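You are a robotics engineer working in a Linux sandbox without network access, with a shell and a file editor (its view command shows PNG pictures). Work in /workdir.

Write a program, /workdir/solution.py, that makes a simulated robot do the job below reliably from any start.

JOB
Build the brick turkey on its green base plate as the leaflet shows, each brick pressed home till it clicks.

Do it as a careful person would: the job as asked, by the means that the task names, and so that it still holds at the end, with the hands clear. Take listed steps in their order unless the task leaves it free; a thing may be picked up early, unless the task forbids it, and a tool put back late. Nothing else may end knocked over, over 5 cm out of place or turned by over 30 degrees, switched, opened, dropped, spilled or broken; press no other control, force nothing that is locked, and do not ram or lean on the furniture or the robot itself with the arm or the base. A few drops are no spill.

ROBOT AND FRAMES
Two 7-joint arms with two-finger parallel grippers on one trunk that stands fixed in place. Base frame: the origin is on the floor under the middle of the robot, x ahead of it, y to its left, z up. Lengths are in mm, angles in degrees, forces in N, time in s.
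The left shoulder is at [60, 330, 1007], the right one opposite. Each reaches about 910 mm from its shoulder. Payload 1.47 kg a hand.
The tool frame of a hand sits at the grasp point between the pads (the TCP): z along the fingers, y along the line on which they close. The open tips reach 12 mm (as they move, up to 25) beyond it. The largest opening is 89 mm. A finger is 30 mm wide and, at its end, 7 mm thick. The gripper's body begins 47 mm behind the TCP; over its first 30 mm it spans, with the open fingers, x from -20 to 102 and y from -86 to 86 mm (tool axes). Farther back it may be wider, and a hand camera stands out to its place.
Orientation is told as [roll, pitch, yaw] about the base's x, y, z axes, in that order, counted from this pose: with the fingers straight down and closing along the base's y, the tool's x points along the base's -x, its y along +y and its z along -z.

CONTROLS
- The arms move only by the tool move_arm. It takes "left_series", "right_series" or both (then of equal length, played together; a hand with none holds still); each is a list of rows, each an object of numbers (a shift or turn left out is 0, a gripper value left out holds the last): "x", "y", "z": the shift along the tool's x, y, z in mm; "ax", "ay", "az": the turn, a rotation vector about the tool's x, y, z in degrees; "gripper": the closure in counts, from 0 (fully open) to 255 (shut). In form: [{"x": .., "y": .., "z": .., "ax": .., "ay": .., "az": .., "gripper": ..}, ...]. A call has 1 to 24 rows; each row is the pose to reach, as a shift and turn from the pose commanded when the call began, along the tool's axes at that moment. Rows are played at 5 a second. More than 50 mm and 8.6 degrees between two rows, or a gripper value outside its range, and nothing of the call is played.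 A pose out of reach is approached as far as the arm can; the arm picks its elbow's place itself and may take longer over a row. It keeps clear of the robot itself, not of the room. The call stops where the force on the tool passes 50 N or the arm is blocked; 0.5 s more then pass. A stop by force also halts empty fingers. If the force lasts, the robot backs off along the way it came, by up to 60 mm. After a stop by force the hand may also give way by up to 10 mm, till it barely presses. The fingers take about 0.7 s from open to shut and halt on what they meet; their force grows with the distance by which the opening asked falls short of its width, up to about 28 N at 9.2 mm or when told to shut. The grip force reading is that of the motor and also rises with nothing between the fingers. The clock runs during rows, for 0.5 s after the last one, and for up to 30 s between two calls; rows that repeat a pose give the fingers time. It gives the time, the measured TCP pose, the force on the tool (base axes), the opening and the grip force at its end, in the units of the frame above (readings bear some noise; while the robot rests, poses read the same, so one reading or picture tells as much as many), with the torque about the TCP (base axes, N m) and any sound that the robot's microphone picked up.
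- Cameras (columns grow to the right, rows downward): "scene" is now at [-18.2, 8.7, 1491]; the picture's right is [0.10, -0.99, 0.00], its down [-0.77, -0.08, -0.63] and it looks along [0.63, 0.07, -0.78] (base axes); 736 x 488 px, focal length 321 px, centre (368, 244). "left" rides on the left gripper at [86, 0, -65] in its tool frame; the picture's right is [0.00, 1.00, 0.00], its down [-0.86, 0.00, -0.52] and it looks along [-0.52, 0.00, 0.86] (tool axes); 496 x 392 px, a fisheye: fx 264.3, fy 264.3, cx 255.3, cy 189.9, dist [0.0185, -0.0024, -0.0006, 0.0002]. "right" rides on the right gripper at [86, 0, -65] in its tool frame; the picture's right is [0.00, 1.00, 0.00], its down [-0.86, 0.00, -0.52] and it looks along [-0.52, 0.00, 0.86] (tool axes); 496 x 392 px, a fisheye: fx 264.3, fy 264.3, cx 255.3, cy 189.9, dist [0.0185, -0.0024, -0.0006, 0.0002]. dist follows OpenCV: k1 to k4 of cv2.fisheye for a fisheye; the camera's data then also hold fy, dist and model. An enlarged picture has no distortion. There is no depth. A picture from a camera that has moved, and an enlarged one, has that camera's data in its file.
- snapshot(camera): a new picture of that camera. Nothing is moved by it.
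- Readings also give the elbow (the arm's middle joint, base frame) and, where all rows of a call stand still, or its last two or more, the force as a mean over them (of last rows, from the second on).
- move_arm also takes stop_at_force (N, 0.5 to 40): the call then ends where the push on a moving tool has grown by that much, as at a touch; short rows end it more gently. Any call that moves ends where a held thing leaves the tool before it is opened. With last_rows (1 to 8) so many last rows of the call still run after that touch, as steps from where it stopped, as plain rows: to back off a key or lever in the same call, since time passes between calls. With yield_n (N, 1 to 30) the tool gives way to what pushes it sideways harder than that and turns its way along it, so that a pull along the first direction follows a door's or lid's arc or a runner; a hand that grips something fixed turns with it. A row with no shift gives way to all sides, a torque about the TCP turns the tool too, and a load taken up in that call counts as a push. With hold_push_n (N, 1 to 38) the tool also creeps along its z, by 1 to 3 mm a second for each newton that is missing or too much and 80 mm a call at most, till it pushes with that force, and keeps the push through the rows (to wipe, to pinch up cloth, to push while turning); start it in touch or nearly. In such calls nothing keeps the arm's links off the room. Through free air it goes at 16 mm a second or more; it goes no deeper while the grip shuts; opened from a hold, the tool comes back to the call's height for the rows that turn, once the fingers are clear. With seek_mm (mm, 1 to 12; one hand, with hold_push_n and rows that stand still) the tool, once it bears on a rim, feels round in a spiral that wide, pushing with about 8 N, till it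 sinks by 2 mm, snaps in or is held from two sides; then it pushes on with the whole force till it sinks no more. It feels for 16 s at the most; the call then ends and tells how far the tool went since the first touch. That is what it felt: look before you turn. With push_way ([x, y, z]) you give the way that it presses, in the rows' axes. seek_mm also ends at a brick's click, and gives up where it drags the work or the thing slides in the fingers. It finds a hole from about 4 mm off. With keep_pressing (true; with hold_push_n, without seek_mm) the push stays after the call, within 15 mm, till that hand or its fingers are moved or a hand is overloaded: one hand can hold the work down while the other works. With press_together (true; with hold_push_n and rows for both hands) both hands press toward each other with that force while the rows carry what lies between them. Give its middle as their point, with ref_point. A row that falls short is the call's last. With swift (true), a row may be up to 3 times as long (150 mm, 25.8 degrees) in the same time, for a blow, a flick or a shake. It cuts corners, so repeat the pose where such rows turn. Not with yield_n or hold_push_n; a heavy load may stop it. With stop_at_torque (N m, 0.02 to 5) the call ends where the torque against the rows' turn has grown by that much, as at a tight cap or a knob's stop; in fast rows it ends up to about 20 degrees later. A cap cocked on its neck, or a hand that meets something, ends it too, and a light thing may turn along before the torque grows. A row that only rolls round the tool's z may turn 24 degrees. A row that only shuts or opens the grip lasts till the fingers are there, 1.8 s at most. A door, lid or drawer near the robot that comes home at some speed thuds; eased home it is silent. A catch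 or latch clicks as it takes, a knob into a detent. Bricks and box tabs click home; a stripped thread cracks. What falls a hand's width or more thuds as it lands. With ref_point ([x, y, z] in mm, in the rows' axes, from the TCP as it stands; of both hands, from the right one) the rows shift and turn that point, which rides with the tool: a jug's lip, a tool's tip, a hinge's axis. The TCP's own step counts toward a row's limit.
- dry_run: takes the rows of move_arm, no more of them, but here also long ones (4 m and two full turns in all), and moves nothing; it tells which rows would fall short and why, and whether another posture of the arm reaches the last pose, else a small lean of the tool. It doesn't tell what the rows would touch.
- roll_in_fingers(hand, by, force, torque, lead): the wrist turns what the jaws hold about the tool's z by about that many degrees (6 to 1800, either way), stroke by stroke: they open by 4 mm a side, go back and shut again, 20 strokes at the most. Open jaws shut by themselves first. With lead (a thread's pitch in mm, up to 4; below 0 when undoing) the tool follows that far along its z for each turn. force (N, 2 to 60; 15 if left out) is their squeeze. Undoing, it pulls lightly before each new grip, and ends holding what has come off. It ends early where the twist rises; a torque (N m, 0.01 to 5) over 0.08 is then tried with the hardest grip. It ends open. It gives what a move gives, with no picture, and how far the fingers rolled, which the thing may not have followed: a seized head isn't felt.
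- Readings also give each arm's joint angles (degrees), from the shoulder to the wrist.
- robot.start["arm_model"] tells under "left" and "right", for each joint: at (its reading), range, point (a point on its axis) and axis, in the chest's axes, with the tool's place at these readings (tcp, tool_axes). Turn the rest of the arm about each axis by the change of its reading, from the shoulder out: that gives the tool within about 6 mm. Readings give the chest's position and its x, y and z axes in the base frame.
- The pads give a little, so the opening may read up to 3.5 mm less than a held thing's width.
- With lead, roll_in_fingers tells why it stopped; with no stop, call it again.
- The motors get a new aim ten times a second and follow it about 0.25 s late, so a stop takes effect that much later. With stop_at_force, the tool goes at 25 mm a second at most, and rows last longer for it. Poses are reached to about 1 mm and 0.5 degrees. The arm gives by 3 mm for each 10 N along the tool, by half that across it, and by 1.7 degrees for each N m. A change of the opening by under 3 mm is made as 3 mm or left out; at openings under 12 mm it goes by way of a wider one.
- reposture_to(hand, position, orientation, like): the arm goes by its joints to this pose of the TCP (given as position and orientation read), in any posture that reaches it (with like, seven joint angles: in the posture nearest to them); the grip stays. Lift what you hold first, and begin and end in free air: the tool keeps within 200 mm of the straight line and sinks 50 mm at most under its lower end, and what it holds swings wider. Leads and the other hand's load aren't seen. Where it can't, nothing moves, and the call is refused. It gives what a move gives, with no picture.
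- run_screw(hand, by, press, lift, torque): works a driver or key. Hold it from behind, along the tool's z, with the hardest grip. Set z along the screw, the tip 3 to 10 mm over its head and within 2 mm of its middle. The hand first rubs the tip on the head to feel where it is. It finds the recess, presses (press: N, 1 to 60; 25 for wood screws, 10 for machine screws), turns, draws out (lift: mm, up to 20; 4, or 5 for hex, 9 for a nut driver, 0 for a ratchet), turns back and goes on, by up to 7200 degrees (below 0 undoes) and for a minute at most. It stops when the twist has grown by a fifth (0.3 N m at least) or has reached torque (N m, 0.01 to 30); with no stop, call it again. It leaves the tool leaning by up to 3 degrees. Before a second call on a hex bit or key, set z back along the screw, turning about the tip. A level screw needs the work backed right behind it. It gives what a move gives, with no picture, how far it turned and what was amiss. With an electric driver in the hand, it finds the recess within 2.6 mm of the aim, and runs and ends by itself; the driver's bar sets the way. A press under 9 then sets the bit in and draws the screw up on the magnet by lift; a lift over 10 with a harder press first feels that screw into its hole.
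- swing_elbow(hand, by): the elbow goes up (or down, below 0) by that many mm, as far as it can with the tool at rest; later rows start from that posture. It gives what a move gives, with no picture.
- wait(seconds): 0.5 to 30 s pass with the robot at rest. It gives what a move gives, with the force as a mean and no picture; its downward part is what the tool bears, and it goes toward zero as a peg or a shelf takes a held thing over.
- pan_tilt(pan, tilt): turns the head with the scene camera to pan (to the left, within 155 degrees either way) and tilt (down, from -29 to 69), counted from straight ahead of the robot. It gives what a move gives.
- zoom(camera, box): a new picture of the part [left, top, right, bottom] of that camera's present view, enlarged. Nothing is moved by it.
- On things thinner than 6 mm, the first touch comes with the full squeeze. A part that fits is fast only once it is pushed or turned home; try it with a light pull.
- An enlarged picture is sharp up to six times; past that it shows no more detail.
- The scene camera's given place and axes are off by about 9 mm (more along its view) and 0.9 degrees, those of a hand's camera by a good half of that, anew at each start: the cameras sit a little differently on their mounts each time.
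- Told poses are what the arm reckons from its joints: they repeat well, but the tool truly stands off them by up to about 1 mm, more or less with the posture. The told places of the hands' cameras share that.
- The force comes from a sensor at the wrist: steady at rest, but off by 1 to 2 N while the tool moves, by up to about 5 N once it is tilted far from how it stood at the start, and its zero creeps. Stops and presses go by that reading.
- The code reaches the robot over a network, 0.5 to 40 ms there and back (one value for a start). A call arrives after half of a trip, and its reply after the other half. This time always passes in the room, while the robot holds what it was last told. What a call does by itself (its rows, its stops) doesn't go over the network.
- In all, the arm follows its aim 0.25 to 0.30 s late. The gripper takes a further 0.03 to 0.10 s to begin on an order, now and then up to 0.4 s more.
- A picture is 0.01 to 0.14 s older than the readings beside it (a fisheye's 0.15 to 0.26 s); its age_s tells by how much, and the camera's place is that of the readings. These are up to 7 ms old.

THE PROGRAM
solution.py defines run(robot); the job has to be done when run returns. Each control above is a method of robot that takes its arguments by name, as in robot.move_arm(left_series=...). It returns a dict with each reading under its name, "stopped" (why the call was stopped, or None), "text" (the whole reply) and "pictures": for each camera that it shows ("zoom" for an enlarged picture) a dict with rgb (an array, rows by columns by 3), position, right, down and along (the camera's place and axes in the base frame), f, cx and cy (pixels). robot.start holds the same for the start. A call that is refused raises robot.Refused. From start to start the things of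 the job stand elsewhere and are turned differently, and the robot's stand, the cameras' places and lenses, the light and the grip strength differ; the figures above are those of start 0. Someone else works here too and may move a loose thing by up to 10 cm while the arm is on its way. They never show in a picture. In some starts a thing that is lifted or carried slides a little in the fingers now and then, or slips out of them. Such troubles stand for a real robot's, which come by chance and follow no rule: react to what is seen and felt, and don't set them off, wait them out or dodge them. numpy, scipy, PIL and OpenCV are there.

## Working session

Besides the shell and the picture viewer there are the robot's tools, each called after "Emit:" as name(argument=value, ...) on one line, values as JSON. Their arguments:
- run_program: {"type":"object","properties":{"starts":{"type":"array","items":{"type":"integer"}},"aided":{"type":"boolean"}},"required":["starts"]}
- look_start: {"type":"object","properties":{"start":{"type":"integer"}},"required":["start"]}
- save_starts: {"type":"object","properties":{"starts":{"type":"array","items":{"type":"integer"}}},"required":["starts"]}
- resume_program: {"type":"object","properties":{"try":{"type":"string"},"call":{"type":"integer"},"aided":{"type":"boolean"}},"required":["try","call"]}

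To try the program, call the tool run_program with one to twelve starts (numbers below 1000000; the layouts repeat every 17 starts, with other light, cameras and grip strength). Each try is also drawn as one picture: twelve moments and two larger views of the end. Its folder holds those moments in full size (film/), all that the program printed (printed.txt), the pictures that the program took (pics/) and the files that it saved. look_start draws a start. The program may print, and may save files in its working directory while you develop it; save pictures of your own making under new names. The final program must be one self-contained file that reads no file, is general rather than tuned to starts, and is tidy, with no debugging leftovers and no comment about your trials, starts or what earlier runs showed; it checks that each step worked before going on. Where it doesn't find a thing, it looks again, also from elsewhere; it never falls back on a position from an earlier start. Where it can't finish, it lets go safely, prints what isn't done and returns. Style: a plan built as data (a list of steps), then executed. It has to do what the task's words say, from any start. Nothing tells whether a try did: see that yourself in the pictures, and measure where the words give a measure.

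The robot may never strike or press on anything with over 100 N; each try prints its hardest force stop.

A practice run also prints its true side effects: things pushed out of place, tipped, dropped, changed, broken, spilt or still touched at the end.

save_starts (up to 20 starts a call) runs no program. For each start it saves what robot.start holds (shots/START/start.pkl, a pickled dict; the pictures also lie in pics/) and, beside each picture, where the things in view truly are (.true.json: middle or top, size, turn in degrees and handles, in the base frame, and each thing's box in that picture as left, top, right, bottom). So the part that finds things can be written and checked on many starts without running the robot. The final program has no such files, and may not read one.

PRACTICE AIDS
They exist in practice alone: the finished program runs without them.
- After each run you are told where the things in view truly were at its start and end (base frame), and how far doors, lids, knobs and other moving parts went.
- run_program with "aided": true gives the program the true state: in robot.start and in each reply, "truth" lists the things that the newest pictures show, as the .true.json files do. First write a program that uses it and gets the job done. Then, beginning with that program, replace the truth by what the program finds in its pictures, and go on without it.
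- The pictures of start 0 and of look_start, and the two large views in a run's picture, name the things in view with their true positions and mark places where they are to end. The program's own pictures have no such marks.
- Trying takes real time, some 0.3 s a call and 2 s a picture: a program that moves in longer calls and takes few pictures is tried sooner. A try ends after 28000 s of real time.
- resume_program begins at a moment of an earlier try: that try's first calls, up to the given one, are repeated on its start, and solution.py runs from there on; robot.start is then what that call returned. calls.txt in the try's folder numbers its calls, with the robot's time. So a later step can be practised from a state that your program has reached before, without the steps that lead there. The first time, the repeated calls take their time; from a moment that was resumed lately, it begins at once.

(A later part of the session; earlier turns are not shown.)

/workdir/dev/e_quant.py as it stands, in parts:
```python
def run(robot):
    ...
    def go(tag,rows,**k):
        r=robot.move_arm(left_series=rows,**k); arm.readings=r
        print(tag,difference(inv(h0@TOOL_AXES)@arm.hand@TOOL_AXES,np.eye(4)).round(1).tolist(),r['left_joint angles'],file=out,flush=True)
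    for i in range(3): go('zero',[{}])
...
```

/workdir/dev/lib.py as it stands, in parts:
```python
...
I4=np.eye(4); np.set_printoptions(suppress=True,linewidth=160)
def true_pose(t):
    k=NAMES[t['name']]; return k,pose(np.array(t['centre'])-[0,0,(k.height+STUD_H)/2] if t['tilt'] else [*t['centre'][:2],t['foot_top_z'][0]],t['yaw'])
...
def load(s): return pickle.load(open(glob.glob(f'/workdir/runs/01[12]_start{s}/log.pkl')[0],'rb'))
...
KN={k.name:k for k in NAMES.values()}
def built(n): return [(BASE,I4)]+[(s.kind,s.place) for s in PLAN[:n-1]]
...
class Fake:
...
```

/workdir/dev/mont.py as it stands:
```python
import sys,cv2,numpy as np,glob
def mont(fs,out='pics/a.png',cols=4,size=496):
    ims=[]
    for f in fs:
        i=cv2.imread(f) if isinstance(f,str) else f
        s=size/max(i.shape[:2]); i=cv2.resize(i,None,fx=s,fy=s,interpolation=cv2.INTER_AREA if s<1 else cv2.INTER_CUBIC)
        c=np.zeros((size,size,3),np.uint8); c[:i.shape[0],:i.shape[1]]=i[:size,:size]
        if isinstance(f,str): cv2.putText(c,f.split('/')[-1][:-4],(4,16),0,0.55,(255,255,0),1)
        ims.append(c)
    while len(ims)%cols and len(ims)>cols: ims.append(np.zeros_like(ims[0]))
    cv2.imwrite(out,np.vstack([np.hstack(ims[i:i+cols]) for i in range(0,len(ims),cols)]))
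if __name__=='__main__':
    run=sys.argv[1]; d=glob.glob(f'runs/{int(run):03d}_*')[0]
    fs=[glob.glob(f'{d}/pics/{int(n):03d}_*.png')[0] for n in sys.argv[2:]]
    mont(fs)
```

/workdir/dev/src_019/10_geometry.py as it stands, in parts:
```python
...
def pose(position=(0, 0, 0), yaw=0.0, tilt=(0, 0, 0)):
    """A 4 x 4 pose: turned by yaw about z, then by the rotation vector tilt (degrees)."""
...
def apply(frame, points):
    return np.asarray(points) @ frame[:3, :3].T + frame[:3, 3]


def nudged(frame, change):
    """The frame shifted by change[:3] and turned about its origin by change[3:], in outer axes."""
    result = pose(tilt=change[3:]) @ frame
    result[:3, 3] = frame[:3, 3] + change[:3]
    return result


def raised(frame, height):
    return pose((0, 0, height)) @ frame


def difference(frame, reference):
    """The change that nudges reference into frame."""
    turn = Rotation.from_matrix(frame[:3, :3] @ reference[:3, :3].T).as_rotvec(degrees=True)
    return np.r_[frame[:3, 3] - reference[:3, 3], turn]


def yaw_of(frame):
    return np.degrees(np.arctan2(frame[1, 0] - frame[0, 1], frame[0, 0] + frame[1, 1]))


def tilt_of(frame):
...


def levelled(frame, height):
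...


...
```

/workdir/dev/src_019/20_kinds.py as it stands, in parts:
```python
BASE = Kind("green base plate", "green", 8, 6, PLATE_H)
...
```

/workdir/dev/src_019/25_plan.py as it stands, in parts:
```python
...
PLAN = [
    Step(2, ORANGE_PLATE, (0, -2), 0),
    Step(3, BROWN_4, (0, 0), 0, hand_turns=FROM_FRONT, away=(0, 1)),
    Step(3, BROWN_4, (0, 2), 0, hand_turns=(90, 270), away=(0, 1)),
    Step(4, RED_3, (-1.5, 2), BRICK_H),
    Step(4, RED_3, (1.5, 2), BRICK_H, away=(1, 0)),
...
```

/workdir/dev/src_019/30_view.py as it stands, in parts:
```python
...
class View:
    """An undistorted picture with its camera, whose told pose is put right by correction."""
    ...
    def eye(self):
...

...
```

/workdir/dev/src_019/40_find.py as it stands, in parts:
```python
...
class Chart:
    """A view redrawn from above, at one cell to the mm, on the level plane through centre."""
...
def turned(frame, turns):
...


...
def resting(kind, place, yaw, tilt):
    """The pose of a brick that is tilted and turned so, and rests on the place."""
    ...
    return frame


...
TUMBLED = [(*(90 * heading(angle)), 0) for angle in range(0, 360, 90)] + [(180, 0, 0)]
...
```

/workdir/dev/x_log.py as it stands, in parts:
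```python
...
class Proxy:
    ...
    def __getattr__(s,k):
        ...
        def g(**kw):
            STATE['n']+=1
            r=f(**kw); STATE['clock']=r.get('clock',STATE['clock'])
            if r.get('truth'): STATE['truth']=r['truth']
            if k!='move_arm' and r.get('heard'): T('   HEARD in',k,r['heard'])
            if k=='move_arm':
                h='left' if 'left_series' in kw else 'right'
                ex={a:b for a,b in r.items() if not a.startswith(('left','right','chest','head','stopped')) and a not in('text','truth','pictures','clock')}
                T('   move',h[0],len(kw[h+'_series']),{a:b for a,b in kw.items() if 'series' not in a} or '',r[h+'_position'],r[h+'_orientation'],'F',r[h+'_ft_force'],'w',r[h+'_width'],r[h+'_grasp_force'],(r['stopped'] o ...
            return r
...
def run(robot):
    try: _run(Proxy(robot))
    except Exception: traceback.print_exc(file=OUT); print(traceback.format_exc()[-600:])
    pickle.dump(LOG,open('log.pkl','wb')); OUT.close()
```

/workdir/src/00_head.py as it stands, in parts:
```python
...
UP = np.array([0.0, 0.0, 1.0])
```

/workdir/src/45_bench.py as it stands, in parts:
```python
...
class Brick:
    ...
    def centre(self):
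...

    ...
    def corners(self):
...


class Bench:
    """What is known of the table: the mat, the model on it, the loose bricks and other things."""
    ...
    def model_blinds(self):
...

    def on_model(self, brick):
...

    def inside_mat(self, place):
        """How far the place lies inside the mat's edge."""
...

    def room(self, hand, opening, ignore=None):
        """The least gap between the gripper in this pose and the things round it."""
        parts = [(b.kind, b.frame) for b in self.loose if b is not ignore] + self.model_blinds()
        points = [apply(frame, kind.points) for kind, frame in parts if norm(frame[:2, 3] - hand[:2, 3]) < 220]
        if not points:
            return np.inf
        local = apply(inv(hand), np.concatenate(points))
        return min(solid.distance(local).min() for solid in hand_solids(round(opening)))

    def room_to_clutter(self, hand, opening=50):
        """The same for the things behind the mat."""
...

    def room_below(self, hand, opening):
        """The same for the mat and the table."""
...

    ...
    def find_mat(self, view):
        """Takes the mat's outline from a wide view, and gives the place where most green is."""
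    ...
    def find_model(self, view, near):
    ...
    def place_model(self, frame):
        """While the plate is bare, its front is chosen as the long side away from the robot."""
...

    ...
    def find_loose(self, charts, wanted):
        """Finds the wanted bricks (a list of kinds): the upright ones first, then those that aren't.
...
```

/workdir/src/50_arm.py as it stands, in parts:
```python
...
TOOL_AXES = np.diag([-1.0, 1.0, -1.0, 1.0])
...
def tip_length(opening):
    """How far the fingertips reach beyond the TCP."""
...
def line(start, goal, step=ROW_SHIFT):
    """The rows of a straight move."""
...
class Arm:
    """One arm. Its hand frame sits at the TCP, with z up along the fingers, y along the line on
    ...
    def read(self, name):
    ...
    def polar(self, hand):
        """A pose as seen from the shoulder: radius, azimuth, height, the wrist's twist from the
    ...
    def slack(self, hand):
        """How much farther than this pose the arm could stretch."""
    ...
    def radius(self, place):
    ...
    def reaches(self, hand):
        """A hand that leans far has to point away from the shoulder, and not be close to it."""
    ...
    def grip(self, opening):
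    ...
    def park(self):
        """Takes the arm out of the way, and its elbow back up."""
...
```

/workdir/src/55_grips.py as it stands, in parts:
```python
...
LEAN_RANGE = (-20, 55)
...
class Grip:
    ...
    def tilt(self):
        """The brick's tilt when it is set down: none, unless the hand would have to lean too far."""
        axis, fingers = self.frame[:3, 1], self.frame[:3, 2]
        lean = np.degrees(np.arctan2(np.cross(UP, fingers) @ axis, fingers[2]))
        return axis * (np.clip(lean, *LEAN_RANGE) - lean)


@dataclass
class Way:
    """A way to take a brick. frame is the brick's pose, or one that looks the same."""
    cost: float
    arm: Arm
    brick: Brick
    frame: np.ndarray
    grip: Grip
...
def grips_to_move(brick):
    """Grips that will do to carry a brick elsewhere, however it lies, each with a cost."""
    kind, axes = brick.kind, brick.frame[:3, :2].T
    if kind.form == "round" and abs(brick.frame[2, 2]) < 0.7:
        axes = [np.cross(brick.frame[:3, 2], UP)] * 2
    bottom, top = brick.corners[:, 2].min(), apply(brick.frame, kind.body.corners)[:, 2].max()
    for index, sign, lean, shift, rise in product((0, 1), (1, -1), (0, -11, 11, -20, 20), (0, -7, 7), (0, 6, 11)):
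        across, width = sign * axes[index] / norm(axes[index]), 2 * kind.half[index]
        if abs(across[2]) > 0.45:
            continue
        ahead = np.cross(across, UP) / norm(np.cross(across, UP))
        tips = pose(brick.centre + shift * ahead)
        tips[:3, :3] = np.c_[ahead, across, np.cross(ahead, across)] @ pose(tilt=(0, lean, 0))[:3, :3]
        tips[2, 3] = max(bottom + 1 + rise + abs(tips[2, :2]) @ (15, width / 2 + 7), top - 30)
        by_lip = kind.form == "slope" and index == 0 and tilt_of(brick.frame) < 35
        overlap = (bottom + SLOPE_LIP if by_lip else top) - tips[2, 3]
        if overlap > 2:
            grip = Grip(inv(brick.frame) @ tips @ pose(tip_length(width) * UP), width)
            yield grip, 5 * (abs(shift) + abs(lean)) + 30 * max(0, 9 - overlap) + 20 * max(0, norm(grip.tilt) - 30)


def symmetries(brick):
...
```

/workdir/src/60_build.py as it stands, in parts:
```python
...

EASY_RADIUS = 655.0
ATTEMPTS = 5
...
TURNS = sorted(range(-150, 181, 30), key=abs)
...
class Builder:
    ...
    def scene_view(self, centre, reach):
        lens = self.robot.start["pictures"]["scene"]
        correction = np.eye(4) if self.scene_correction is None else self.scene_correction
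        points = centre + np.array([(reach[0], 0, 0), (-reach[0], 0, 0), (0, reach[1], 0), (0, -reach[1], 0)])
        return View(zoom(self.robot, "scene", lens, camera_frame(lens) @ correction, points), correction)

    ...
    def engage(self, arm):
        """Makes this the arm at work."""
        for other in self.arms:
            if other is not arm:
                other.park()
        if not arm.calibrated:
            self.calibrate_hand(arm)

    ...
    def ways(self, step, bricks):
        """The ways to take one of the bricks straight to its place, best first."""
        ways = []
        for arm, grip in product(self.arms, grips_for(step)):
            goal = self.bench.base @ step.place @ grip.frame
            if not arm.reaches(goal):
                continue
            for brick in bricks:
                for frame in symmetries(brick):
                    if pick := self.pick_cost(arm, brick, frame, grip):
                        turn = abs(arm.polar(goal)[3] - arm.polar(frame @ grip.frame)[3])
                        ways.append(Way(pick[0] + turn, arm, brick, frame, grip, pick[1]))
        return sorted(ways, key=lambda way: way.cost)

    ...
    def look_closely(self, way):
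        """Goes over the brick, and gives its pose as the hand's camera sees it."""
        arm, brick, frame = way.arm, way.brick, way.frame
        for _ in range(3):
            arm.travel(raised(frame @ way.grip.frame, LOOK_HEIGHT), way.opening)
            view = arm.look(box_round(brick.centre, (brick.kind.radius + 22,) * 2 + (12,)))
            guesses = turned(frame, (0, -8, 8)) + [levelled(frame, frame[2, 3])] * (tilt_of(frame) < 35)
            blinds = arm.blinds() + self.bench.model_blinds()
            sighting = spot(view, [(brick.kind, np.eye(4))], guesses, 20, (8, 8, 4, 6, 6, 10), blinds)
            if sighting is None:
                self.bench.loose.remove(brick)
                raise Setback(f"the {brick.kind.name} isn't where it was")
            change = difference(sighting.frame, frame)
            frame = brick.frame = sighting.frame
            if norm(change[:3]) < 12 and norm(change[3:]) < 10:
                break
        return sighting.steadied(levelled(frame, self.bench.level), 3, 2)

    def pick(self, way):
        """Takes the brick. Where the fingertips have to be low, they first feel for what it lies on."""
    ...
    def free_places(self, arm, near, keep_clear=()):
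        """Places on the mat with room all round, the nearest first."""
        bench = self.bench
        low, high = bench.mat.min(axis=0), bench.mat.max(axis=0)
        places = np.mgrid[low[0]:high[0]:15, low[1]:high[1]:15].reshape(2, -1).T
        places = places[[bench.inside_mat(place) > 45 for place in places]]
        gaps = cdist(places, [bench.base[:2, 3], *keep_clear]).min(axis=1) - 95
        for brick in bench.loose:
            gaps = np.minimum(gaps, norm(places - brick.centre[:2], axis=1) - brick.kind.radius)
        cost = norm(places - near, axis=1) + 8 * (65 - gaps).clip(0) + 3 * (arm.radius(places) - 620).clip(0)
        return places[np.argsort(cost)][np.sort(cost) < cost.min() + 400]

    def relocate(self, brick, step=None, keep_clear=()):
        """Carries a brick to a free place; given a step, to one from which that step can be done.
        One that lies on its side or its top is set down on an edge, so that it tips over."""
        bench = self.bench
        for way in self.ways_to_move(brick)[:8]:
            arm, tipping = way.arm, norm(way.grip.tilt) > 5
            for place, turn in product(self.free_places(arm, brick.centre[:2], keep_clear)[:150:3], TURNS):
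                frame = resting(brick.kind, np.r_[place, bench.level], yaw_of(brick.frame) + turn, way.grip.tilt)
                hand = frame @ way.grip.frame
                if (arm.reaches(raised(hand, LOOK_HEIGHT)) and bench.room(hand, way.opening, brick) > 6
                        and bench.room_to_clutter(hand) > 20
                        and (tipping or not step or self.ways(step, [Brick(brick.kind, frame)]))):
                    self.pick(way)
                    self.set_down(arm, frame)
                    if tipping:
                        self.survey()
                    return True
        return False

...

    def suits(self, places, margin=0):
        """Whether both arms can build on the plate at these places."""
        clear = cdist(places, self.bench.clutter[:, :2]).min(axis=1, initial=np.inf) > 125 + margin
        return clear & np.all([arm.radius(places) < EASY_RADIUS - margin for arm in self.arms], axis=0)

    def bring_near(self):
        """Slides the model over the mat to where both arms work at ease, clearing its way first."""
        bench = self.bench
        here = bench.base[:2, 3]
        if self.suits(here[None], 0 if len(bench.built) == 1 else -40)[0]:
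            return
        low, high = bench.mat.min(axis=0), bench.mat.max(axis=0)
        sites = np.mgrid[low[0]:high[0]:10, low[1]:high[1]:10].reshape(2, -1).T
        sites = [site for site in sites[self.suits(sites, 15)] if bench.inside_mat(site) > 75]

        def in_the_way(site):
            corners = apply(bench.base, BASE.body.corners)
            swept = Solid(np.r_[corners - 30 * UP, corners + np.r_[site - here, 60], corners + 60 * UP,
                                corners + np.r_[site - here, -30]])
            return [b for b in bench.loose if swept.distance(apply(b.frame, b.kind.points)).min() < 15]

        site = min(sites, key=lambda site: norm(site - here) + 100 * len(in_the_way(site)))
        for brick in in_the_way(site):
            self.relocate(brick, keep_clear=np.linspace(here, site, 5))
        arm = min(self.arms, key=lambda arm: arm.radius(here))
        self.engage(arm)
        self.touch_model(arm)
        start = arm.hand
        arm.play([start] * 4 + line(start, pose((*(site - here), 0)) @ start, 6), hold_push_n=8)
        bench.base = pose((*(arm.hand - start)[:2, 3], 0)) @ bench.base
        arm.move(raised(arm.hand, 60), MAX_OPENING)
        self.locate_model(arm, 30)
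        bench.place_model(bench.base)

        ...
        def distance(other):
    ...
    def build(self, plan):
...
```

```bash
cd /workdir; python3 - <<'E'
def sub(f,a,b,n=1):
    s=open(f).read(); assert s.count(a)>=1,(f,a); open(f,'w').write(s.replace(a,b,n))
f='src/60_build.py'
sub(f,"guesses = turned(frame, (0, -8, 8)) + [levelled(frame, frame[2, 3])] * (tilt_of(frame) < 35)","guesses = turned(frame, (0, -8, 8)) + ([levelled(frame, frame[2, 3])] if tilt_of(frame) < 35 else [])")
s=open(f).read()
a=s.index("    def suits("); b=s.index("        def in_the_way")
s=s[:a]+'''    def strain(self, places):
        """By how much these places are too far from an arm, or too near the leaflet, to build at ease."""
        gaps = cdist(places, self.bench.clutter[:, :2]).min(axis=1, initial=np.inf)
        radii = np.max([arm.radius(places) for arm in self.arms], axis=0)
        return np.maximum(radii - EASY_RADIUS, EASY_GAP - gaps).clip(0)

    def bring_near(self):
        """Slides the model over the mat to where both arms work at ease, clearing its way first."""
        bench = self.bench
        here, sites = bench.base[:2, 3], bench.places(70)
        strains = self.strain(sites)
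        if self.strain([here])[0] < strains.min() + (18 if len(bench.built) == 1 else 45):
            return
        sites = sites[strains < strains.min() + 5]

'''+s[b:]
s=s.replace("EASY_RADIUS = 655.0","EASY_RADIUS, EASY_GAP = 640.0, 140.0")
a=s.index("        low, high = bench.mat.min(axis=0), bench.mat.max(axis=0)\n        places"); b=s.index("        gaps = cdist(places, [bench.base")
s=s[:a]+"        places = bench.places(45)\n"+s[b:]
s=s.replace("        return places[np.argsort(cost)][np.sort(cost) < cost.min() + 400]","        return places[np.argsort(cost)][np.sort(cost) < cost.min() + 500]")
s=s.replace("keep_clear)[:150:3], TURNS","keep_clear)[::5], TURNS")
open(f,'w').write(s)
sub('src/45_bench.py','''    def room(self''','''    def places(self, margin):
        """A grid of places on the mat, this far inside its edge."""
        low, high = self.mat.min(axis=0), self.mat.max(axis=0)
        grid = np.mgrid[low[0]:high[0]:12, low[1]:high[1]:12].reshape(2, -1).T
        return grid[[self.inside_mat(place) > margin for place in grid]]

    def room(self''')
sub('dev/x_log.py',"print(traceback.format_exc()[-600:])","print(traceback.format_exc()[-150:])")
E
cat > dev/mk_env.py <<'E'
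from lib import *
env={}
for s in range(17):
    T=json.load(open(f'/workdir/shots/{s}/pics/000_scene.true.json'))['things']
    runs=sorted(glob.glob(f'/workdir/runs/0[12][0-9]_start{s}'))
    runs=[os.path.basename(r) for r in runs if os.path.basename(r)[:3]>='015']
    if not runs: continue
    run=runs[-1]; d=f'/workdir/runs/{run}'
    ns=[int(os.path.basename(f)[:-10]) for f in sorted(glob.glob(d+'/pics/*_zoom.json')) if json.load(open(f))['position'][2]>1400][:5]
    def P(n):
        f=f'{d}/pics/{n:03d}_zoom'; j=json.load(open(f+'.json')); j={k:(np.array(v) if isinstance(v,list) else v) for k,v in j.items()}; j['rgb']=cv2.imread(f+'.png')[:,:,::-1].copy(); return j
    b=Bench(); near=b.find_mat(View(P(ns[0]))); b.find_model(View(P(ns[1])),near); b.level=b.base[2,3]; b.find_mat(View(P(ns[0])))
    middle=np.r_[b.mat.mean(axis=0),b.level]
    b.find_loose([Chart(View(P(n)),middle+[20,y,8],(260,260)) for n,y in zip(ns[2:],(-360,0,360))],[])
    true=[true_pose(t) for t in T]; off=true[0][1][:3,3]-b.base[:3,3]
    env[s]=dict(mat=(b.mat+off[:2]).astype(np.float32),clutter=b.clutter+off,things=[(k.name,f) for k,f in true])
    print(s,run,off.round(),len(T),len(b.clutter),env[s]['mat'].min(axis=0),env[s]['mat'].max(axis=0))
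pickle.dump(env,open('env.pkl','wb'))
E
cd dev; python3 mk_env.py
```

```text
0 015_start0 [-13.  -1.   4.] 16 4744 [ 451.8396  -371.95062] [776.0748  425.90564]
3 020_start3 [ 0. 23. -5.] 16 6336 [ 392.14767 -438.14642] [741.0957 373.87  ]
4 020_start4 [-1. -8. 11.] 16 5576 [ 505.65927 -472.56094] [821.712   325.07895]
5 019_start5 [ 8.  7. -0.] 16 6376 [ 333.73325 -429.1768 ] [662.8867 369.7308]
6 019_start6 [ -0. -22.   2.] 16 5520 [ 348.99777 -485.401  ] [688.6246  319.35596]
7 019_start7 [  0. -22.  33.] 16 3232 [ 453.20926 -419.77896] [775.07904 378.9246 ]
8 020_start8 [-9.  4. 30.] 16 4928 [ 452.58505 -326.51074] [777.9075  474.92706]
10 020_start10 [-4. -5. 11.] 16 4904 [ 401.66092 -422.97165] [727.77313 376.035  ]
11 020_start11 [-17.  17.  -0.] 16 3704 [ 451.18317 -276.5537 ] [780.1241 521.7323]
15 020_start15 [ 3. -8. 12.] 16 4232 [ 554.9225  -321.25397] [875.9088 475.6358]
```

```bash
cd /workdir/dev; cat > mock.py <<'E'
# kinematic mock: perfect vision, simple contact. usage: mock.py start[:seed] ...
from lib import *
import time,traceback,copy
ENV=pickle.load(open('/workdir/dev/env.pkl','rb')); V=int(os.environ.get('V',0))
class World:
    Refused=RuntimeError
    def __init__(w,s,seed):
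        e=ENV[s]; w.start=Fake(s).start; w.r={k:copy.deepcopy(v) for k,v in w.start.items() if k!='pictures'}
        w.rng=np.random.default_rng(seed); w.seed=seed
        b=w.b=Bench(); b.mat,b.clutter,b.level=e['mat'],e['clutter'],748.0
        b.base=e['things'][0][1].copy(); b.place_model(b.base); b.loose=[Brick(KN[n],f.copy()) for n,f in e['things'][1:]]
        for k in b.loose:
            if seed: k.frame=k.frame@pose(yaw=w.rng.uniform(0,360))
            k.frame[2,3]=748 if b.inside_mat(k.centre)>-5 else 740
        if seed%2:
            for k in w.rng.choice(b.loose,2,replace=False):
                if b.inside_mat(k.centre)>0: k.frame=resting(k.kind,np.r_[k.centre[:2],748],w.rng.uniform(0,360),TUMBLED[w.rng.integers(4 if k.kind.height<10 else 5)] if k.kind.height>10 else (0,0,0))
        w.held={}; w.notes=Counter(); w.clock=0; w.n=0
    def hand(w,s):
        f=pose(w.r[s+'_position']); f[:3,:3]=Rotation.from_euler('xyz',w.r[s+'_orientation'],degrees=True).as_matrix(); return f
    def put(w,s,f):
        w.r[s+'_position']=f[:3,3].tolist(); w.r[s+'_orientation']=Rotation.from_matrix(f[:3,:3]).as_euler('xyz',degrees=True).tolist()
        a=w.arms[s]; w.r[s+'_joint angles']=[0,0,0,0,0,0,a.sign*a.polar(f)[3]]
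        if s in w.held: w.held[s][0].frame=f@w.held[s][1]
    def touching(w,s,f,force):
        b=w.b; op=w.r[s+'_width']
        if f[2,3]>1000: return None
        if s in w.held:
            k,rel=w.held[s]; fr=f@rel; c=apply(fr,k.kind.hull)
            if c[:,2].min()<748-0.2 and b.inside_mat(fr[:3,3])>0 or c[:,2].min()<739.5: return 'brick on floor'
            if len(b.built)<=len(PLAN):
                o=(inv(b.base@PLAN[len(b.built)-1].place)@fr)[:3,3]
                if norm(o[:2])<1 and o[2]<(0.1 if force>15 else 3.1): return 'seat'
            pts=apply(fr,k.kind.points)
            for kk,ff in [(x.kind,x.frame) for x in b.loose]+b.model_blinds():
                if norm(ff[:3,3]-fr[:3,3])<120 and kk.body.distance(apply(inv(ff),pts)).min()<-0.4: return 'brick hits '+kk.name
        if b.room_below(f,op)<0: return 'floor'
        if b.room(f,op)<-0.3: return 'things'
        if b.room_to_clutter(f,op)<0: return 'clutter'
    def reply(w,stopped=None,**k): w.n+=1; return dict(copy.deepcopy(w.r),stopped=stopped,**k)
    def move_arm(w,left_series=None,right_series=None,stop_at_force=None,hold_push_n=None):
        s='left' if left_series else 'right'; rows=left_series or right_series; f0=cur=w.hand(s); assert len(rows)<=24; b=w.b
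        prev=np.zeros(6); w.clock+=.5+.2*len(rows)
        for r in rows:
            c=np.array([r[k] for k in ('x','y','z','ax','ay','az')]); d=difference(nudged(I4,c),nudged(I4,prev)); prev=c
            if norm(d[:3])>50 or norm(d[3:])>8.6: w.notes['ROW TOO LONG']+=1
            goal=f0@TOOL_AXES@nudged(I4,c)@TOOL_AXES
            if w.arms[s].slack(goal)<0: w.notes['out of reach '+TAG[0]]+=1
            if abs(w.arms[s].polar(goal)[3])>172: w.notes['twist '+TAG[0]]+=1
            if 'gripper' in r:
                op=89*(1-r['gripper']/255); old=w.r[s+'_width']
                if s in w.held:
                    if op>old+1:
                        k=w.held.pop(s)[0]; w.r[s+'_width']=op
                        if k.kind is not None and not getattr(k,'on',0):
                            t=tilt_of(k.frame)
                            if t>3 and not b.on_model(k):
                                ax=np.argmax(abs(k.frame[2,:3])); v=k.frame[:3,ax]*np.sign(k.frame[2,ax]); rv=np.cross(v,UP); rv=rv/norm(rv)*np.degrees(np.arcsin(min(1,norm(rv)))) if norm(rv)>1e-6 else rv
                                k.frame=nudged(k.frame,np.r_[0,0,0,rv]); k.frame[2,3]+=748-k.corners[:,2].min(); w.notes['tipped']+=1
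                            b.loose.append(k)
                else:
                    w.r[s+'_width']=op
                    for k in b.loose:
                        p=apply(inv(cur),apply(k.frame,k.kind.points)); p=p[(abs(p[:,0])<15)&(p[:,2]>-tip_length(30)+1)&(abs(p[:,1])<old/2+1)]
                        if len(p) and np.ptp(p[:,1])>op and op<old:
                            k.frame=cur@pose((0,-(p[:,1].max()+p[:,1].min())/2,0))@inv(cur)@k.frame
                            b.loose.remove(k); w.held[s]=(k,inv(cur)@k.frame); w.r[s+'_width']=np.ptp(p[:,1]); break
            if hold_push_n:
                b.base=pose((*(goal-cur)[:2,3],0))@b.base; cur=goal; w.put(s,cur); continue
            for f in line(cur,goal,0.5 if stop_at_force else 15):
                t=w.touching(s,f,stop_at_force or 0)
                if t and stop_at_force and f[2,3]<cur[2,3]:
                    heard=None
                    if stop_at_force>15 and s in w.held:
                        k=w.held[s][0]; st=PLAN[len(b.built)-1]; o=(inv(b.base@st.place)@k.frame)[:3,3]
                        if norm(o[:2])<1 and o[2]<3.3: k.on=1; b.built.append((st.kind,st.place)); heard='click'; k.kind=k.kind
                    if V: print('   stop',TAG[0],t,heard or '')
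                    return w.reply('force',heard=heard)
                if t and not stop_at_force and t not in('seat',) and not (f[2,3]>cur[2,3]+.1 and TAG[0] in('attach','pick','set_down','calib','near')): w.notes[f'HIT {t} in {TAG[0]}']+=1
                cur=f; w.put(s,cur)
        return w.reply()
    def wait(w,seconds): return w.reply()
class Seen:
    def __init__(s,f): s.frame=f; s.support=1
    def steadied(s,*a): return s.frame
def spot(view,parts,guesses,radius,spread,blinds=()):
    if parts[0][0] is BASE: fs=[W.b.base@pose(yaw=t) for t in ((0,180) if len(parts)==1 else (0,))]
    else: fs=[f for k in W.b.loose+[h[0] for h in W.held.values()] if k.kind is parts[0][0] for f in symmetries(k)]
    fs=[f for f in fs if norm((f-guesses[0])[:2,3])<radius+3]
    return Seen(min(fs,key=lambda f:norm(difference(f,guesses[0]))).copy()) if fs else None
def calibrate(s,f,*a): return I4,s[-1].frame,0
Arm.look=lambda s,p:None
def survey(s):
    for a in s.arms: a.park()
    b=s.bench; b.mat,b.clutter,b.level=W.b.mat,W.b.clutter,748.; b.place_model(W.b.base.copy()); W.b.base=b.base.copy()
    if any(a.calibrated for a in s.arms): s.scene_correction=I4
    b.loose=[Brick(k.kind,k.frame.copy()) for k in W.b.loose]; W.notes['survey']+=1
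Builder.survey=survey
TAG=['']
def tagged(name,t):
    f=getattr(Builder,name)
    def g(s,*a,**k):
        old=TAG[0]; TAG[0]=t
        if V: print(t,[str(x) if isinstance(x,Step) else x.kind.name if isinstance(x,Brick) else (x.arm.side,x.brick.kind.name,round(x.cost),x.arm.polar(x.frame@x.grip.frame).round().tolist()) for x in a if isinstance(x,(Step,Brick,Way))])
        if t=='set_down': W.notes[t]+=1
        if t=='near': k0=W.b.base.copy()
        try: return f(s,*a,**k)
        finally:
            TAG[0]=old
            if t=='near':
                if len(W.b.built)==1: W.b.base=s.bench.base.copy()
                if norm((k0-W.b.base)[:3,3])>1: W.notes['drag']+=int(norm((k0-W.b.base)[:3,3]))
    setattr(Builder,name,g)
for n,t in (('pick','pick'),('attach','attach'),('set_down','set_down'),('bring_near','near'),('calibrate_hand','calib'),('survey','survey')): tagged(n,t)
for a in sys.argv[1:] or map(str,ENV):
    s,seed=(map(int,(a+':0').split(':')[:2])); W=World(s,seed); B=Builder(W); W.arms={x.side:x for x in B.arms}; t=time.time()
    print(a,end=' ')
    try: B.build(PLAN)
    except Exception: print(traceback.format_exc()[-500:])
    print('    ',len(W.b.built)-1,dict(W.notes),'clock',round(W.clock),'cpu',round(time.time()-t),flush=True)
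E
timeout 560 python3 mock.py 3 4 15 2>&1 | cut -c1-300
```

```text
3 try: B.build(PLAN)
         ~~~~~~~^^^^^^
  File "<string>", line 1437, in build
  File "<string>", line 1429, in get_bearings
  File "<string>", line 1063, in engage
  File "/workdir/dev/mock.py", line 107, in g
    try: return f(s,*a,**k)
                ~^^^^^^^^^^
  File "<string>", line 1077, in calibrate_hand
  File "<string>", line 1096, in find_level
  File "<string>", line 480, in spot
  File "<string>", line 411, in __init__
AttributeError: 'NoneType' object has no attribute 'project'

     0 {'survey': 1} clock 13 cpu 0
4 try: B.build(PLAN)
         ~~~~~~~^^^^^^
  File "<string>", line 1437, in build
  File "<string>", line 1429, in get_bearings
  File "<string>", line 1063, in engage
  File "/workdir/dev/mock.py", line 107, in g
    try: return f(s,*a,**k)
                ~^^^^^^^^^^
  File "<string>", line 1077, in calibrate_hand
  File "<string>", line 1096, in find_level
  File "<string>", line 480, in spot
  File "<string>", line 411, in __init__
AttributeError: 'NoneType' object has no attribute 'project'

     0 {'survey': 1} clock 14 cpu 0
15 try: B.build(PLAN)
         ~~~~~~~^^^^^^
  File "<string>", line 1437, in build
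  File "<string>", line 1429, in get_bearings
  File "<string>", line 1063, in engage
  File "/workdir/dev/mock.py", line 107, in g
    try: return f(s,*a,**k)
                ~^^^^^^^^^^
  File "<string>", line 1077, in calibrate_hand
  File "<string>", line 1096, in find_level
  File "<string>", line 480, in spot
  File "<string>", line 411, in __init__
AttributeError: 'NoneType' object has no attribute 'project'

     0 {'twist ': 1, 'survey': 1} clock 15 cpu 0
```

```bash
cd /workdir/dev; sed -i 's/^Arm.look=lambda s,p:None/Arm.look=lambda s,p:None\nimport lib; lib.spot=spot; lib.calibrate=calibrate/' mock.py; (timeout 280 python3 mock.py 3 4 15 0 5 2>&1 | cut -c1-300 > /tmp/m1) & timeout 280 python3 mock.py 6 7 8 10 11 2>&1 | cut -c1-300; wait; cat /tmp/m1
```

```text
6 The turkey is built.
     15 {'twist ': 1, 'survey': 2} clock 360 cpu 7
7 The turkey is built.
     15 {'survey': 2, 'HIT floor in pick': 1} clock 374 cpu 7
8 The turkey is built.
     15 {'survey': 2, 'set_down': 1, 'drag': 101, 'HIT floor in pick': 1} clock 409 cpu 9
10 The turkey is built.
     15 {'survey': 2, 'HIT floor in pick': 1, 'set_down': 1} clock 380 cpu 8
11 The turkey is built.
     15 {'twist ': 1, 'survey': 2, 'set_down': 1, 'drag': 91, 'HIT floor in pick': 2} clock 390 cpu 8
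3 The turkey is built.
     15 {'survey': 2} clock 371 cpu 8
4 The turkey is built.
     15 {'survey': 2, 'set_down': 2, 'drag': 69} clock 430 cpu 9
15 The turkey is built.
     15 {'twist ': 1, 'survey': 2, 'set_down': 6, 'drag': 133, 'out of reach attach': 2, 'HIT floor in pick': 1} clock 466 cpu 11
0 The turkey is built.
     15 {'twist ': 1, 'survey': 2, 'drag': 69, 'HIT floor in pick': 1, 'set_down': 1} clock 394 cpu 8
5 The turkey is built.
     15 {'survey': 2} clock 372 cpu 7
```

```bash
cd /workdir/dev; sed -i "s/w.notes\[f'HIT {t} in {TAG\[0\]}'\]+=1/w.notes[f'HIT {t} in {TAG[0]}']+=1; V and print('   HIT',t,f[:3,3].round(1),w.r[s+'_width'],b.room_below(f,w.r[s+'_width']))/; s/w.notes\['out of reach '+TAG\[0\]\]+=1/w.notes['out of reach '+TAG[0]]+=1; V and print('   OUT',s,w.arms[s].polar(goal).round(),w.arms[s].slack(goal))/" mock.py; V=1 python3 mock.py 15 | grep -v -E "^near|seat|^attach|^set_down" | cut -c1-150
```

```text
15 survey []
calib []
   stop calib things 
survey []
pick [('left', 'brown 2x4 brick', 213, [619.0, -31.0, 769.0, -88.0, 0.0, 0.0, 0.0])]
   stop pick floor 
   stop set_down brick on floor 
pick [('left', 'brown 2x4 brick', 174, [739.0, -30.0, 772.0, 14.0, -3.0, -11.0, -0.0])]
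   stop pick floor 
   stop set_down brick on floor 
pick [('left', 'yellow sloped brick', 78, [564.0, -27.0, 774.0, -131.0, 0.0, 0.0, 0.0])]
   stop pick floor 
   stop set_down brick on floor 
   stop near things 
pick [('left', 'orange 2x4 plate', 87, [548.0, -3.0, 774.0, -12.0, 0.0, 0.0, 0.0])]
   stop pick floor 
   stop attach things click
pick [('left', 'brown 2x4 brick', 93, [560.0, -14.0, 776.0, 75.0, 0.0, 0.0, -0.0])]
pick [('left', 'brown 2x4 brick', 45, [577.0, -20.0, 776.0, 124.0, -0.0, -0.0, -0.0])]
pick [('left', 'red 2x3 brick', 90, [629.0, -3.0, 780.0, 80.0, 0.0, 0.0, 0.0])]
pick [('right', 'red 2x3 brick', 277, [619.0, 12.0, 780.0, 77.0, 0.0, 0.0, -0.0])]
calib []
   stop calib things 
pick [('right', 'brown 2x4 brick', 90, [603.0, 6.0, 776.0, 89.0, 0.0, 0.0, 0.0])]
pick [('right', 'orange 2x4 brick', 94, [541.0, 17.0, 780.0, 79.0, 0.0, 0.0, 0.0])]
pick [('left', 'orange 2x4 brick', 351, [745.0, 1.0, 773.0, -50.0, -15.0, -13.0, 0.0])]
   stop pick floor 
   stop set_down brick on floor 
pick [('left', 'orange 2x4 brick', 119, [608.0, -1.0, 780.0, 42.0, -0.0, -0.0, -0.0])]
pick [('left', 'yellow 2x4 brick', 84, [590.0, 8.0, 780.0, -29.0, 0.0, 0.0, 0.0])]
pick [('left', 'yellow sloped brick', 273, [525.0, 15.0, 780.0, -124.0, 0.0, 0.0, -0.0])]
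   OUT left [712. -32. 883.  12.   0.   0.  -0.] -0.07023306366238558
   OUT left [712. -32. 883.  12.   0.   0.  -0.] -0.07023306366238558
pick [('left', 'yellow sloped brick', 71, [663.0, 4.0, 781.0, 48.0, -0.0, 0.0, 0.0])]
pick [('left', 'red 2x2 brick', 76, [718.0, 13.0, 774.0, -7.0, 1.0, -11.0, 0.0])]
   stop pick floor 
   HIT floor [760.2 489.5 774.5] 31.40000000000009 -0.5310003777157135
   stop set_down brick on floor 
pick [('left', 'red 2x2 brick', 102, [622.0, 9.0, 780.0, 87.0, 0.0, 0.0, 0.0])]
pick [('left', 'yellow 2x3 plate', 348, [738.0, 8.0, 776.0, 138.0, -6.0, -9.0, 0.0])]
   stop pick floor 
   stop set_down brick on floor 
pick [('left', 'yellow 2x3 plate', 75, [625.0, 7.0, 774.0, 139.0, 0.0, 0.0, -0.0])]
   stop pick floor 
pick [('left', 'brown 2x2 brick', 1, [692.0, -10.0, 780.0, 100.0, 0.0, 0.0, 0.0])]
pick [('left', 'black round brick', 4, [622.0, -10.0, 780.0, 98.0, 0.0, 0.0, 0.0])]
The turkey is built.
     15 {'twist ': 1, 'survey': 2, 'set_down': 6, 'drag': 133, 'out of reach attach': 2, 'HIT floor in pick': 1} clock 466 cpu 9
```

```bash
cd /workdir; python3 - <<'E'
def sub(f,a,b,n=1):
    s=open(f).read(); assert s.count(a)>=1,(f,a); open(f,'w').write(s.replace(a,b,n))
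sub('src/55_grips.py',"            yield grip, 5 * (abs(shift) + abs(lean)) + 30 * max(0, 9 - overlap) + 20 * max(0, norm(grip.tilt) - 30)",
"            cost = 5 * (abs(shift) + abs(lean) + abs(rise - 6)) + 30 * max(0, 9 - overlap)\n            yield grip, cost + 20 * max(0, norm(grip.tilt) - 30)")
sub('src/60_build.py',"            if not arm.reaches(goal):\n","            if not arm.reaches(raised(goal, 30)):\n")
sub('src/60_build.py',"                        ways.append(Way(pick[0] + turn, arm,","                        stretch = 10 * max(0, 35 - arm.slack(goal))\n                        ways.append(Way(pick[0] + turn + stretch, arm,")
E
cd dev; (timeout 550 python3 mock.py 15 15:1 15:2 15:3 0:1 3:1 4:1 5:1 4:2 4:4 2>&1 | cut -c1-300 > /tmp/m1) & timeout 550 python3 mock.py 6:1 7:1 8:1 10:1 11:1 6:3 7:3 8:3 10:3 11:3 2>&1 | cut -c1-300 | grep -v "turkey is"; wait; cat /tmp/m1 | grep -v "turkey is"
```

```text
     15 {'twist ': 1, 'survey': 4, 'set_down': 2, 'tipped': 2} clock 407 cpu 9
7:1 step 6 (orange 2x4 brick): the orange 2x4 brick doesn't go on
step 6 (orange 2x4 brick): the orange 2x4 brick doesn't go on
step 6 (orange 2x4 brick): the orange 2x4 brick doesn't go on
step 6 (orange 2x4 brick): the orange 2x4 brick doesn't go on
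step 6 (orange 2x4 brick): the orange 2x4 brick doesn't go on
Not done: step 6 (orange 2x4 brick), step 7 (yellow 2x4 brick), step 7 (yellow sloped brick), step 7 (yellow sloped brick), step 8 (red 2x2 brick), step 9 (yellow 2x3 plate), step 10 (brown 2x2 brick), step 11 (black round brick)
     7 {'survey': 37, 'set_down': 31, 'tipped': 31} clock 715 cpu 9
     15 {'survey': 4, 'set_down': 4, 'tipped': 2, 'drag': 101, 'HIT floor in pick': 1} clock 473 cpu 9
10:1 step 6 (orange 2x4 brick): the orange 2x4 brick doesn't go on
step 6 (orange 2x4 brick): the orange 2x4 brick doesn't go on
step 6 (orange 2x4 brick): the orange 2x4 brick doesn't go on
     15 {'survey': 25, 'set_down': 20, 'tipped': 20, 'HIT floor in pick': 1} clock 708 cpu 11
     15 {'twist ': 1, 'survey': 4, 'set_down': 4, 'drag': 91, 'tipped': 2, 'HIT floor in pick': 2} clock 454 cpu 9
     15 {'twist ': 1, 'survey': 5, 'set_down': 3, 'tipped': 3} clock 434 cpu 11
     15 {'survey': 5, 'set_down': 4, 'HIT floor in pick': 1, 'tipped': 3} clock 452 cpu 9
     15 {'survey': 5, 'set_down': 5, 'drag': 101, 'HIT floor in pick': 1, 'tipped': 3, 'out of reach pick': 2, 'out of reach set_down': 2} clock 491 cpu 12
     15 {'survey': 5, 'set_down': 5, 'HIT floor in pick': 1, 'tipped': 3} clock 461 cpu 11
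     15 {'twist ': 1, 'survey': 5, 'set_down': 6, 'drag': 91, 'HIT floor in pick': 1, 'tipped': 3} clock 503 cpu 9
     15 {'twist ': 1, 'survey': 2, 'set_down': 6, 'drag': 133, 'out of reach attach': 2, 'HIT floor in pick': 1} clock 460 cpu 9
15:1 <module>
    try: B.build(PLAN)
         ~~~~~~~^^^^^^
  File "<string>", line 1440, in build
  File "<string>", line 1401, in do
  File "/workdir/dev/mock.py", line 108, in g
    try: return f(s,*a,**k)
                ~^^^^^^^^^^
  File "<string>", line 1276, in bring_near
  File "<string>", line 1236, in relocate
  File "/workdir/dev/mock.py", line 108, in g
    try: return f(s,*a,**k)
                ~^^^^^^^^^^
  File "<string>", line 1211, in pick
ValueError: list.remove(x): x not in list

     0 {'twist ': 1, 'survey': 3, 'set_down': 1, 'tipped': 1} clock 77 cpu 2
15:2 step 3 (brown 2x4 brick): the fingers didn't close on the brown 2x4 brick
     15 {'twist ': 1, 'survey': 3, 'set_down': 6, 'drag': 133, 'HIT brick hits brown 2x4 brick in pick': 1, 'out of reach attach': 2, 'HIT floor in pick': 1} clock 468 cpu 9
     15 {'twist ': 1, 'survey': 5, 'set_down': 9, 'drag': 133, 'out of reach attach': 2, 'tipped': 3, 'HIT floor in pick': 1} clock 529 cpu 10
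0:1 step 9 (yellow 2x3 plate): no yellow 2x3 plate can be taken
step 9 (yellow 2x3 plate): no yellow 2x3 plate can be taken
step 9 (yellow 2x3 plate): no yellow 2x3 plate can be taken
step 9 (yellow 2x3 plate): no yellow 2x3 plate can be taken
step 9 (yellow 2x3 plate): no yellow 2x3 plate can be taken
Not done: step 9 (yellow 2x3 plate), step 10 (brown 2x2 brick), step 11 (black round brick)
     12 {'twist ': 1, 'survey': 8, 'drag': 69, 'set_down': 2, 'tipped': 2, 'HIT floor in pick': 1} clock 374 cpu 8
3:1 step 6 (orange 2x4 brick): the orange 2x4 brick doesn't go on
step 6 (orange 2x4 brick): the orange 2x4 brick doesn't go on
step 6 (orange 2x4 brick): the orange 2x4 brick doesn't go on
step 6 (orange 2x4 brick): the orange 2x4 brick doesn't go on
step 6 (orange 2x4 brick): the orange 2x4 brick doesn't go on
Not done: step 6 (orange 2x4 brick), step 7 (yellow 2x4 brick), step 7 (yellow sloped brick), step 7 (yellow sloped brick), step 8 (red 2x2 brick), step 9 (yellow 2x3 plate), step 10 (brown 2x2 brick), step 11 (black round brick)
     7 {'survey': 37, 'set_down': 31, 'tipped': 31} clock 696 cpu 10
4:1 step 6 (orange 2x4 brick): the orange 2x4 brick doesn't go on
step 6 (orange 2x4 brick): the orange 2x4 brick doesn't go on
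step 6 (orange 2x4 brick): the orange 2x4 brick doesn't go on
step 6 (orange 2x4 brick): the orange 2x4 brick doesn't go on
step 6 (orange 2x4 brick): the orange 2x4 brick doesn't go on
Not done: step 6 (orange 2x4 brick), step 7 (yellow 2x4 brick), step 7 (yellow sloped brick), step 7 (yellow sloped brick), step 8 (red 2x2 brick), step 9 (yellow 2x3 plate), step 10 (brown 2x2 brick), step 11 (black round brick)
     7 {'survey': 37, 'set_down': 33, 'drag': 69, 'tipped': 31} clock 754 cpu 11
     15 {'survey': 4, 'set_down': 3, 'tipped': 2} clock 430 cpu 9
     15 {'survey': 2, 'set_down': 2, 'drag': 69} clock 430 cpu 8
     15 {'survey': 2, 'set_down': 2, 'drag': 69} clock 418 cpu 8
```

```bash
cd /workdir/dev; V=1 python3 mock.py 7:1 | grep -E "^pick" | sed -n 8,14p | cut -c1-150; python3 - <<'E'
from lib import *
E=pickle.load(open('env.pkl','rb'))
for s,e in E.items():
    b=Bench(); b.mat=e['mat']
    print(s,[(n[:14],round(b.inside_mat(f[:3,3])),round(f[2,3])) for n,f in e['things'] if b.inside_mat(f[:3,3])<12])
E
```

```text
pick [('left', 'orange 2x4 brick', 219, [530.0, -12.0, 780.0, -112.0, 0.0, 0.0, -0.0])]
pick [('right', 'orange 2x4 brick', 807, [423.0, -10.0, 779.0, -7.0, -6.0, -19.0, -0.0])]
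pick [('right', 'orange 2x4 brick', 814, [505.0, -3.0, 779.0, -14.0, -6.0, -19.0, 0.0])]
pick [('right', 'orange 2x4 brick', 817, [601.0, -0.0, 779.0, -16.0, -6.0, -19.0, 0.0])]
pick [('right', 'orange 2x4 brick', 813, [506.0, -4.0, 779.0, -12.0, -6.0, -19.0, 0.0])]
pick [('right', 'orange 2x4 brick', 816, [601.0, -1.0, 779.0, -15.0, -6.0, -19.0, -0.0])]
pick [('right', 'orange 2x4 brick', 819, [505.0, 2.0, 779.0, -19.0, -6.0, -19.0, 0.0])]
0 [('orange 2x4 pla', 9, 748), ('brown 2x4 bric', 7, 748), ('yellow 2x4 bri', -9, 746), ('yellow sloped ', 5, 748), ('red 2x2 brick', -43, 740), ('yellow 2x3 pla', -13, 746)]
3 [('brown 2x4 bric', 9, 748), ('yellow sloped ', 11, 748), ('yellow 2x3 pla', -54, 740)]
4 [('red 2x3 brick', 7, 748), ('yellow 2x4 bri', -56, 740)]
5 [('brown 2x4 bric', 5, 748), ('yellow sloped ', 8, 748), ('yellow 2x3 pla', -80, 740)]
6 [('red 2x2 brick', -51, 740)]
7 [('brown 2x4 bric', 9, 748), ('orange 2x4 bri', 11, 748), ('yellow 2x4 bri', 8, 748), ('yellow sloped ', -16, 744), ('red 2x2 brick', -42, 740)]
8 [('yellow sloped ', -14, 745), ('red 2x2 brick', 1, 748), ('yellow 2x3 pla', -17, 745)]
10 [('brown 2x4 bric', -78, 740), ('yellow sloped ', -12, 745), ('yellow 2x3 pla', -57, 740)]
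11 [('yellow 2x4 bri', -18, 746), ('yellow sloped ', -6, 745), ('yellow 2x3 pla', -83, 740)]
15 [('yellow sloped ', 5, 748), ('yellow sloped ', 8, 748), ('red 2x2 brick', -15, 744)]
```

```bash
cd /workdir; python3 - <<'E'
def sub(f,a,b,n=1):
    s=open(f).read(); assert s.count(a)>=1,(f,a); open(f,'w').write(s.replace(a,b,n))
sub('src/55_grips.py','''        return axis * (np.clip(lean, *LEAN_RANGE) - lean)
''','''        return axis * (np.clip(lean, *LEAN_RANGE) - lean)


def falls_back(kind, tilt):
    """Whether a brick that is let go on an edge, with this tilt, falls away from upright."""
    if norm(tilt) < 5:
        return False
    corners = apply(pose(tilt=tilt), kind.hull - UP * kind.height / 2)
    return corners[corners[:, 2].argmin()] @ np.cross(tilt, UP) / norm(tilt) < 1.5
''')
sub('src/55_grips.py',"yield grip, cost + 20 * max(0, norm(grip.tilt) - 30)","yield grip, cost + 10 * norm(grip.tilt) + 1000 * falls_back(kind, grip.tilt)")
f='src/60_build.py'
sub(f,'''            for place, turn in product(self.free_places(arm, brick.centre[:2], keep_clear)[::5], TURNS):
                frame = resting(brick.kind, np.r_[place, bench.level], yaw_of(brick.frame) + turn, way.grip.tilt)
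''','''            yaw = yaw_of(brick.frame @ way.grip.frame) - yaw_of(pose(tilt=way.grip.tilt) @ way.grip.frame)
            turns = TURNS[::-1] if falls_back(brick.kind, way.grip.tilt) else TURNS
            for place, turn in product(self.free_places(arm, brick.centre[:2], keep_clear)[::5], turns):
                frame = resting(brick.kind, np.r_[place, bench.level], yaw + turn, way.grip.tilt)
''')
sub(f,'''        for brick in in_the_way(site):
            self.relocate(brick, keep_clear=np.linspace(here, site, 5))
''','''        for _ in range(len(bench.loose)):
            if not any(self.relocate(brick, keep_clear=np.linspace(here, site, 5)) for brick in in_the_way(site)):
                break
''')
f='dev/mock.py'
sub(f,"            k.frame[2,3]=748 if b.inside_mat(k.centre)>-5 else 740\n","""            ins=b.inside_mat(k.centre); k.frame[2,3]=748 if ins>-4 else 740
            g=np.array([b.inside_mat(k.centre+d)-b.inside_mat(k.centre-d) for d in np.eye(3)]); g/=norm(g)+1e-9
            if ins<=-4:
                for t in range(0,40):
                    f=pose(tilt=np.cross(g,UP)*t)@pose(yaw=yaw_of(k.frame)); f[:3,3]=k.frame[:3,3]; f[2,3]+=740-apply(f,k.kind.hull)[:,2].min()
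                    if all(p[2]>747.8 or b.inside_mat(p)<0 for p in apply(f,k.kind.points)): k.frame=f; break
""")
sub(f,"""                                ax=np.argmax(abs(k.frame[2,:3])); v=""","""                                c=k.corners; pv=c[c[:,2].argmin()]; d=k.centre-pv; d[2]=0; axs=np.cross(UP,k.frame[:3,2]); axs/=norm(axs); sg=np.sign(np.cross(UP,d)@axs)
                                tt=(np.ceil(t/90) if sg>0 else np.floor(t/90))*90; k.frame=nudged(k.frame,np.r_[0,0,0,axs*(tt-t)])
                                ax=np.argmax(abs(k.frame[2,:3])); v=""")
E
cd dev; (timeout 550 python3 mock.py 0 7 8 15:1 15:2 15:3 0:1 3:1 4:1 5:1 0:2 0:4 2>&1 | cut -c1-300 > /tmp/m1) & timeout 550 python3 mock.py 10 11 6:1 7:1 8:1 10:1 11:1 6:3 7:3 8:2 8:4 11:3 2>&1 | cut -c1-300 | uniq | grep -v "turkey is"; wait; cat /tmp/m1 | uniq | grep -v "turkey is"
```

```text
     15 {'survey': 2, 'set_down': 1} clock 380 cpu 7
     15 {'twist ': 1, 'survey': 2, 'set_down': 1, 'drag': 91} clock 388 cpu 7
     15 {'twist ': 1, 'survey': 4, 'set_down': 2, 'tipped': 2} clock 406 cpu 8
     15 {'survey': 4, 'set_down': 2, 'tipped': 2} clock 416 cpu 7
     15 {'survey': 4, 'set_down': 3, 'tipped': 2, 'drag': 101} clock 464 cpu 9
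     15 {'survey': 4, 'set_down': 2, 'tipped': 2} clock 408 cpu 8
     15 {'twist ': 1, 'survey': 4, 'set_down': 3, 'drag': 91, 'tipped': 2} clock 447 cpu 9
     15 {'twist ': 1, 'survey': 5, 'set_down': 3, 'tipped': 3} clock 440 cpu 10
     15 {'survey': 5, 'set_down': 4, 'tipped': 3} clock 449 cpu 8
     15 {'survey': 2, 'drag': 102, 'set_down': 1} clock 389 cpu 8
     15 {'survey': 2, 'set_down': 1, 'drag': 101} clock 403 cpu 7
     15 {'twist ': 1, 'survey': 5, 'set_down': 5, 'drag': 91, 'tipped': 3} clock 492 cpu 9
0 step 9 (yellow 2x3 plate): no yellow 2x3 plate can be taken
step 9 (yellow 2x3 plate): no yellow 2x3 plate can be taken
Not done: step 9 (yellow 2x3 plate), step 10 (brown 2x2 brick), step 11 (black round brick)
     12 {'twist ': 1, 'survey': 6, 'drag': 69} clock 323 cpu 6
     15 {'survey': 2} clock 374 cpu 6
     15 {'survey': 2, 'set_down': 1, 'drag': 101} clock 405 cpu 7
     15 {'twist ': 1, 'survey': 4, 'set_down': 9, 'tipped': 2, 'drag': 133} clock 543 cpu 10
15:2 step 3 (brown 2x4 brick): the fingers didn't close on the brown 2x4 brick
     15 {'twist ': 1, 'survey': 3, 'set_down': 8, 'drag': 133, 'HIT brick hits brown 2x4 brick in pick': 1, 'out of reach attach': 2} clock 509 cpu 11
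     15 {'twist ': 1, 'survey': 5, 'set_down': 10, 'HIT brick hits black round brick in set_down': 1, 'drag': 133, 'HIT brick hits black round brick in pick': 1, 'out of reach attach': 2, 'tipped': 3} clock 546 cpu 11
     15 {'twist ': 1, 'survey': 4, 'drag': 69, 'set_down': 3, 'tipped': 2} clock 447 cpu 8
     15 {'survey': 4, 'set_down': 2, 'tipped': 2} clock 418 cpu 8
     15 {'survey': 4, 'set_down': 4, 'drag': 69, 'tipped': 2} clock 485 cpu 9
     15 {'survey': 4, 'set_down': 3, 'tipped': 2} clock 434 cpu 9
     15 {'twist ': 1, 'survey': 2, 'drag': 100, 'HIT floor in pick': 1, 'set_down': 1} clock 389 cpu 7
     15 {'twist ': 1, 'survey': 2, 'set_down': 3, 'drag': 69, 'HIT floor in pick': 1} clock 452 cpu 9
```

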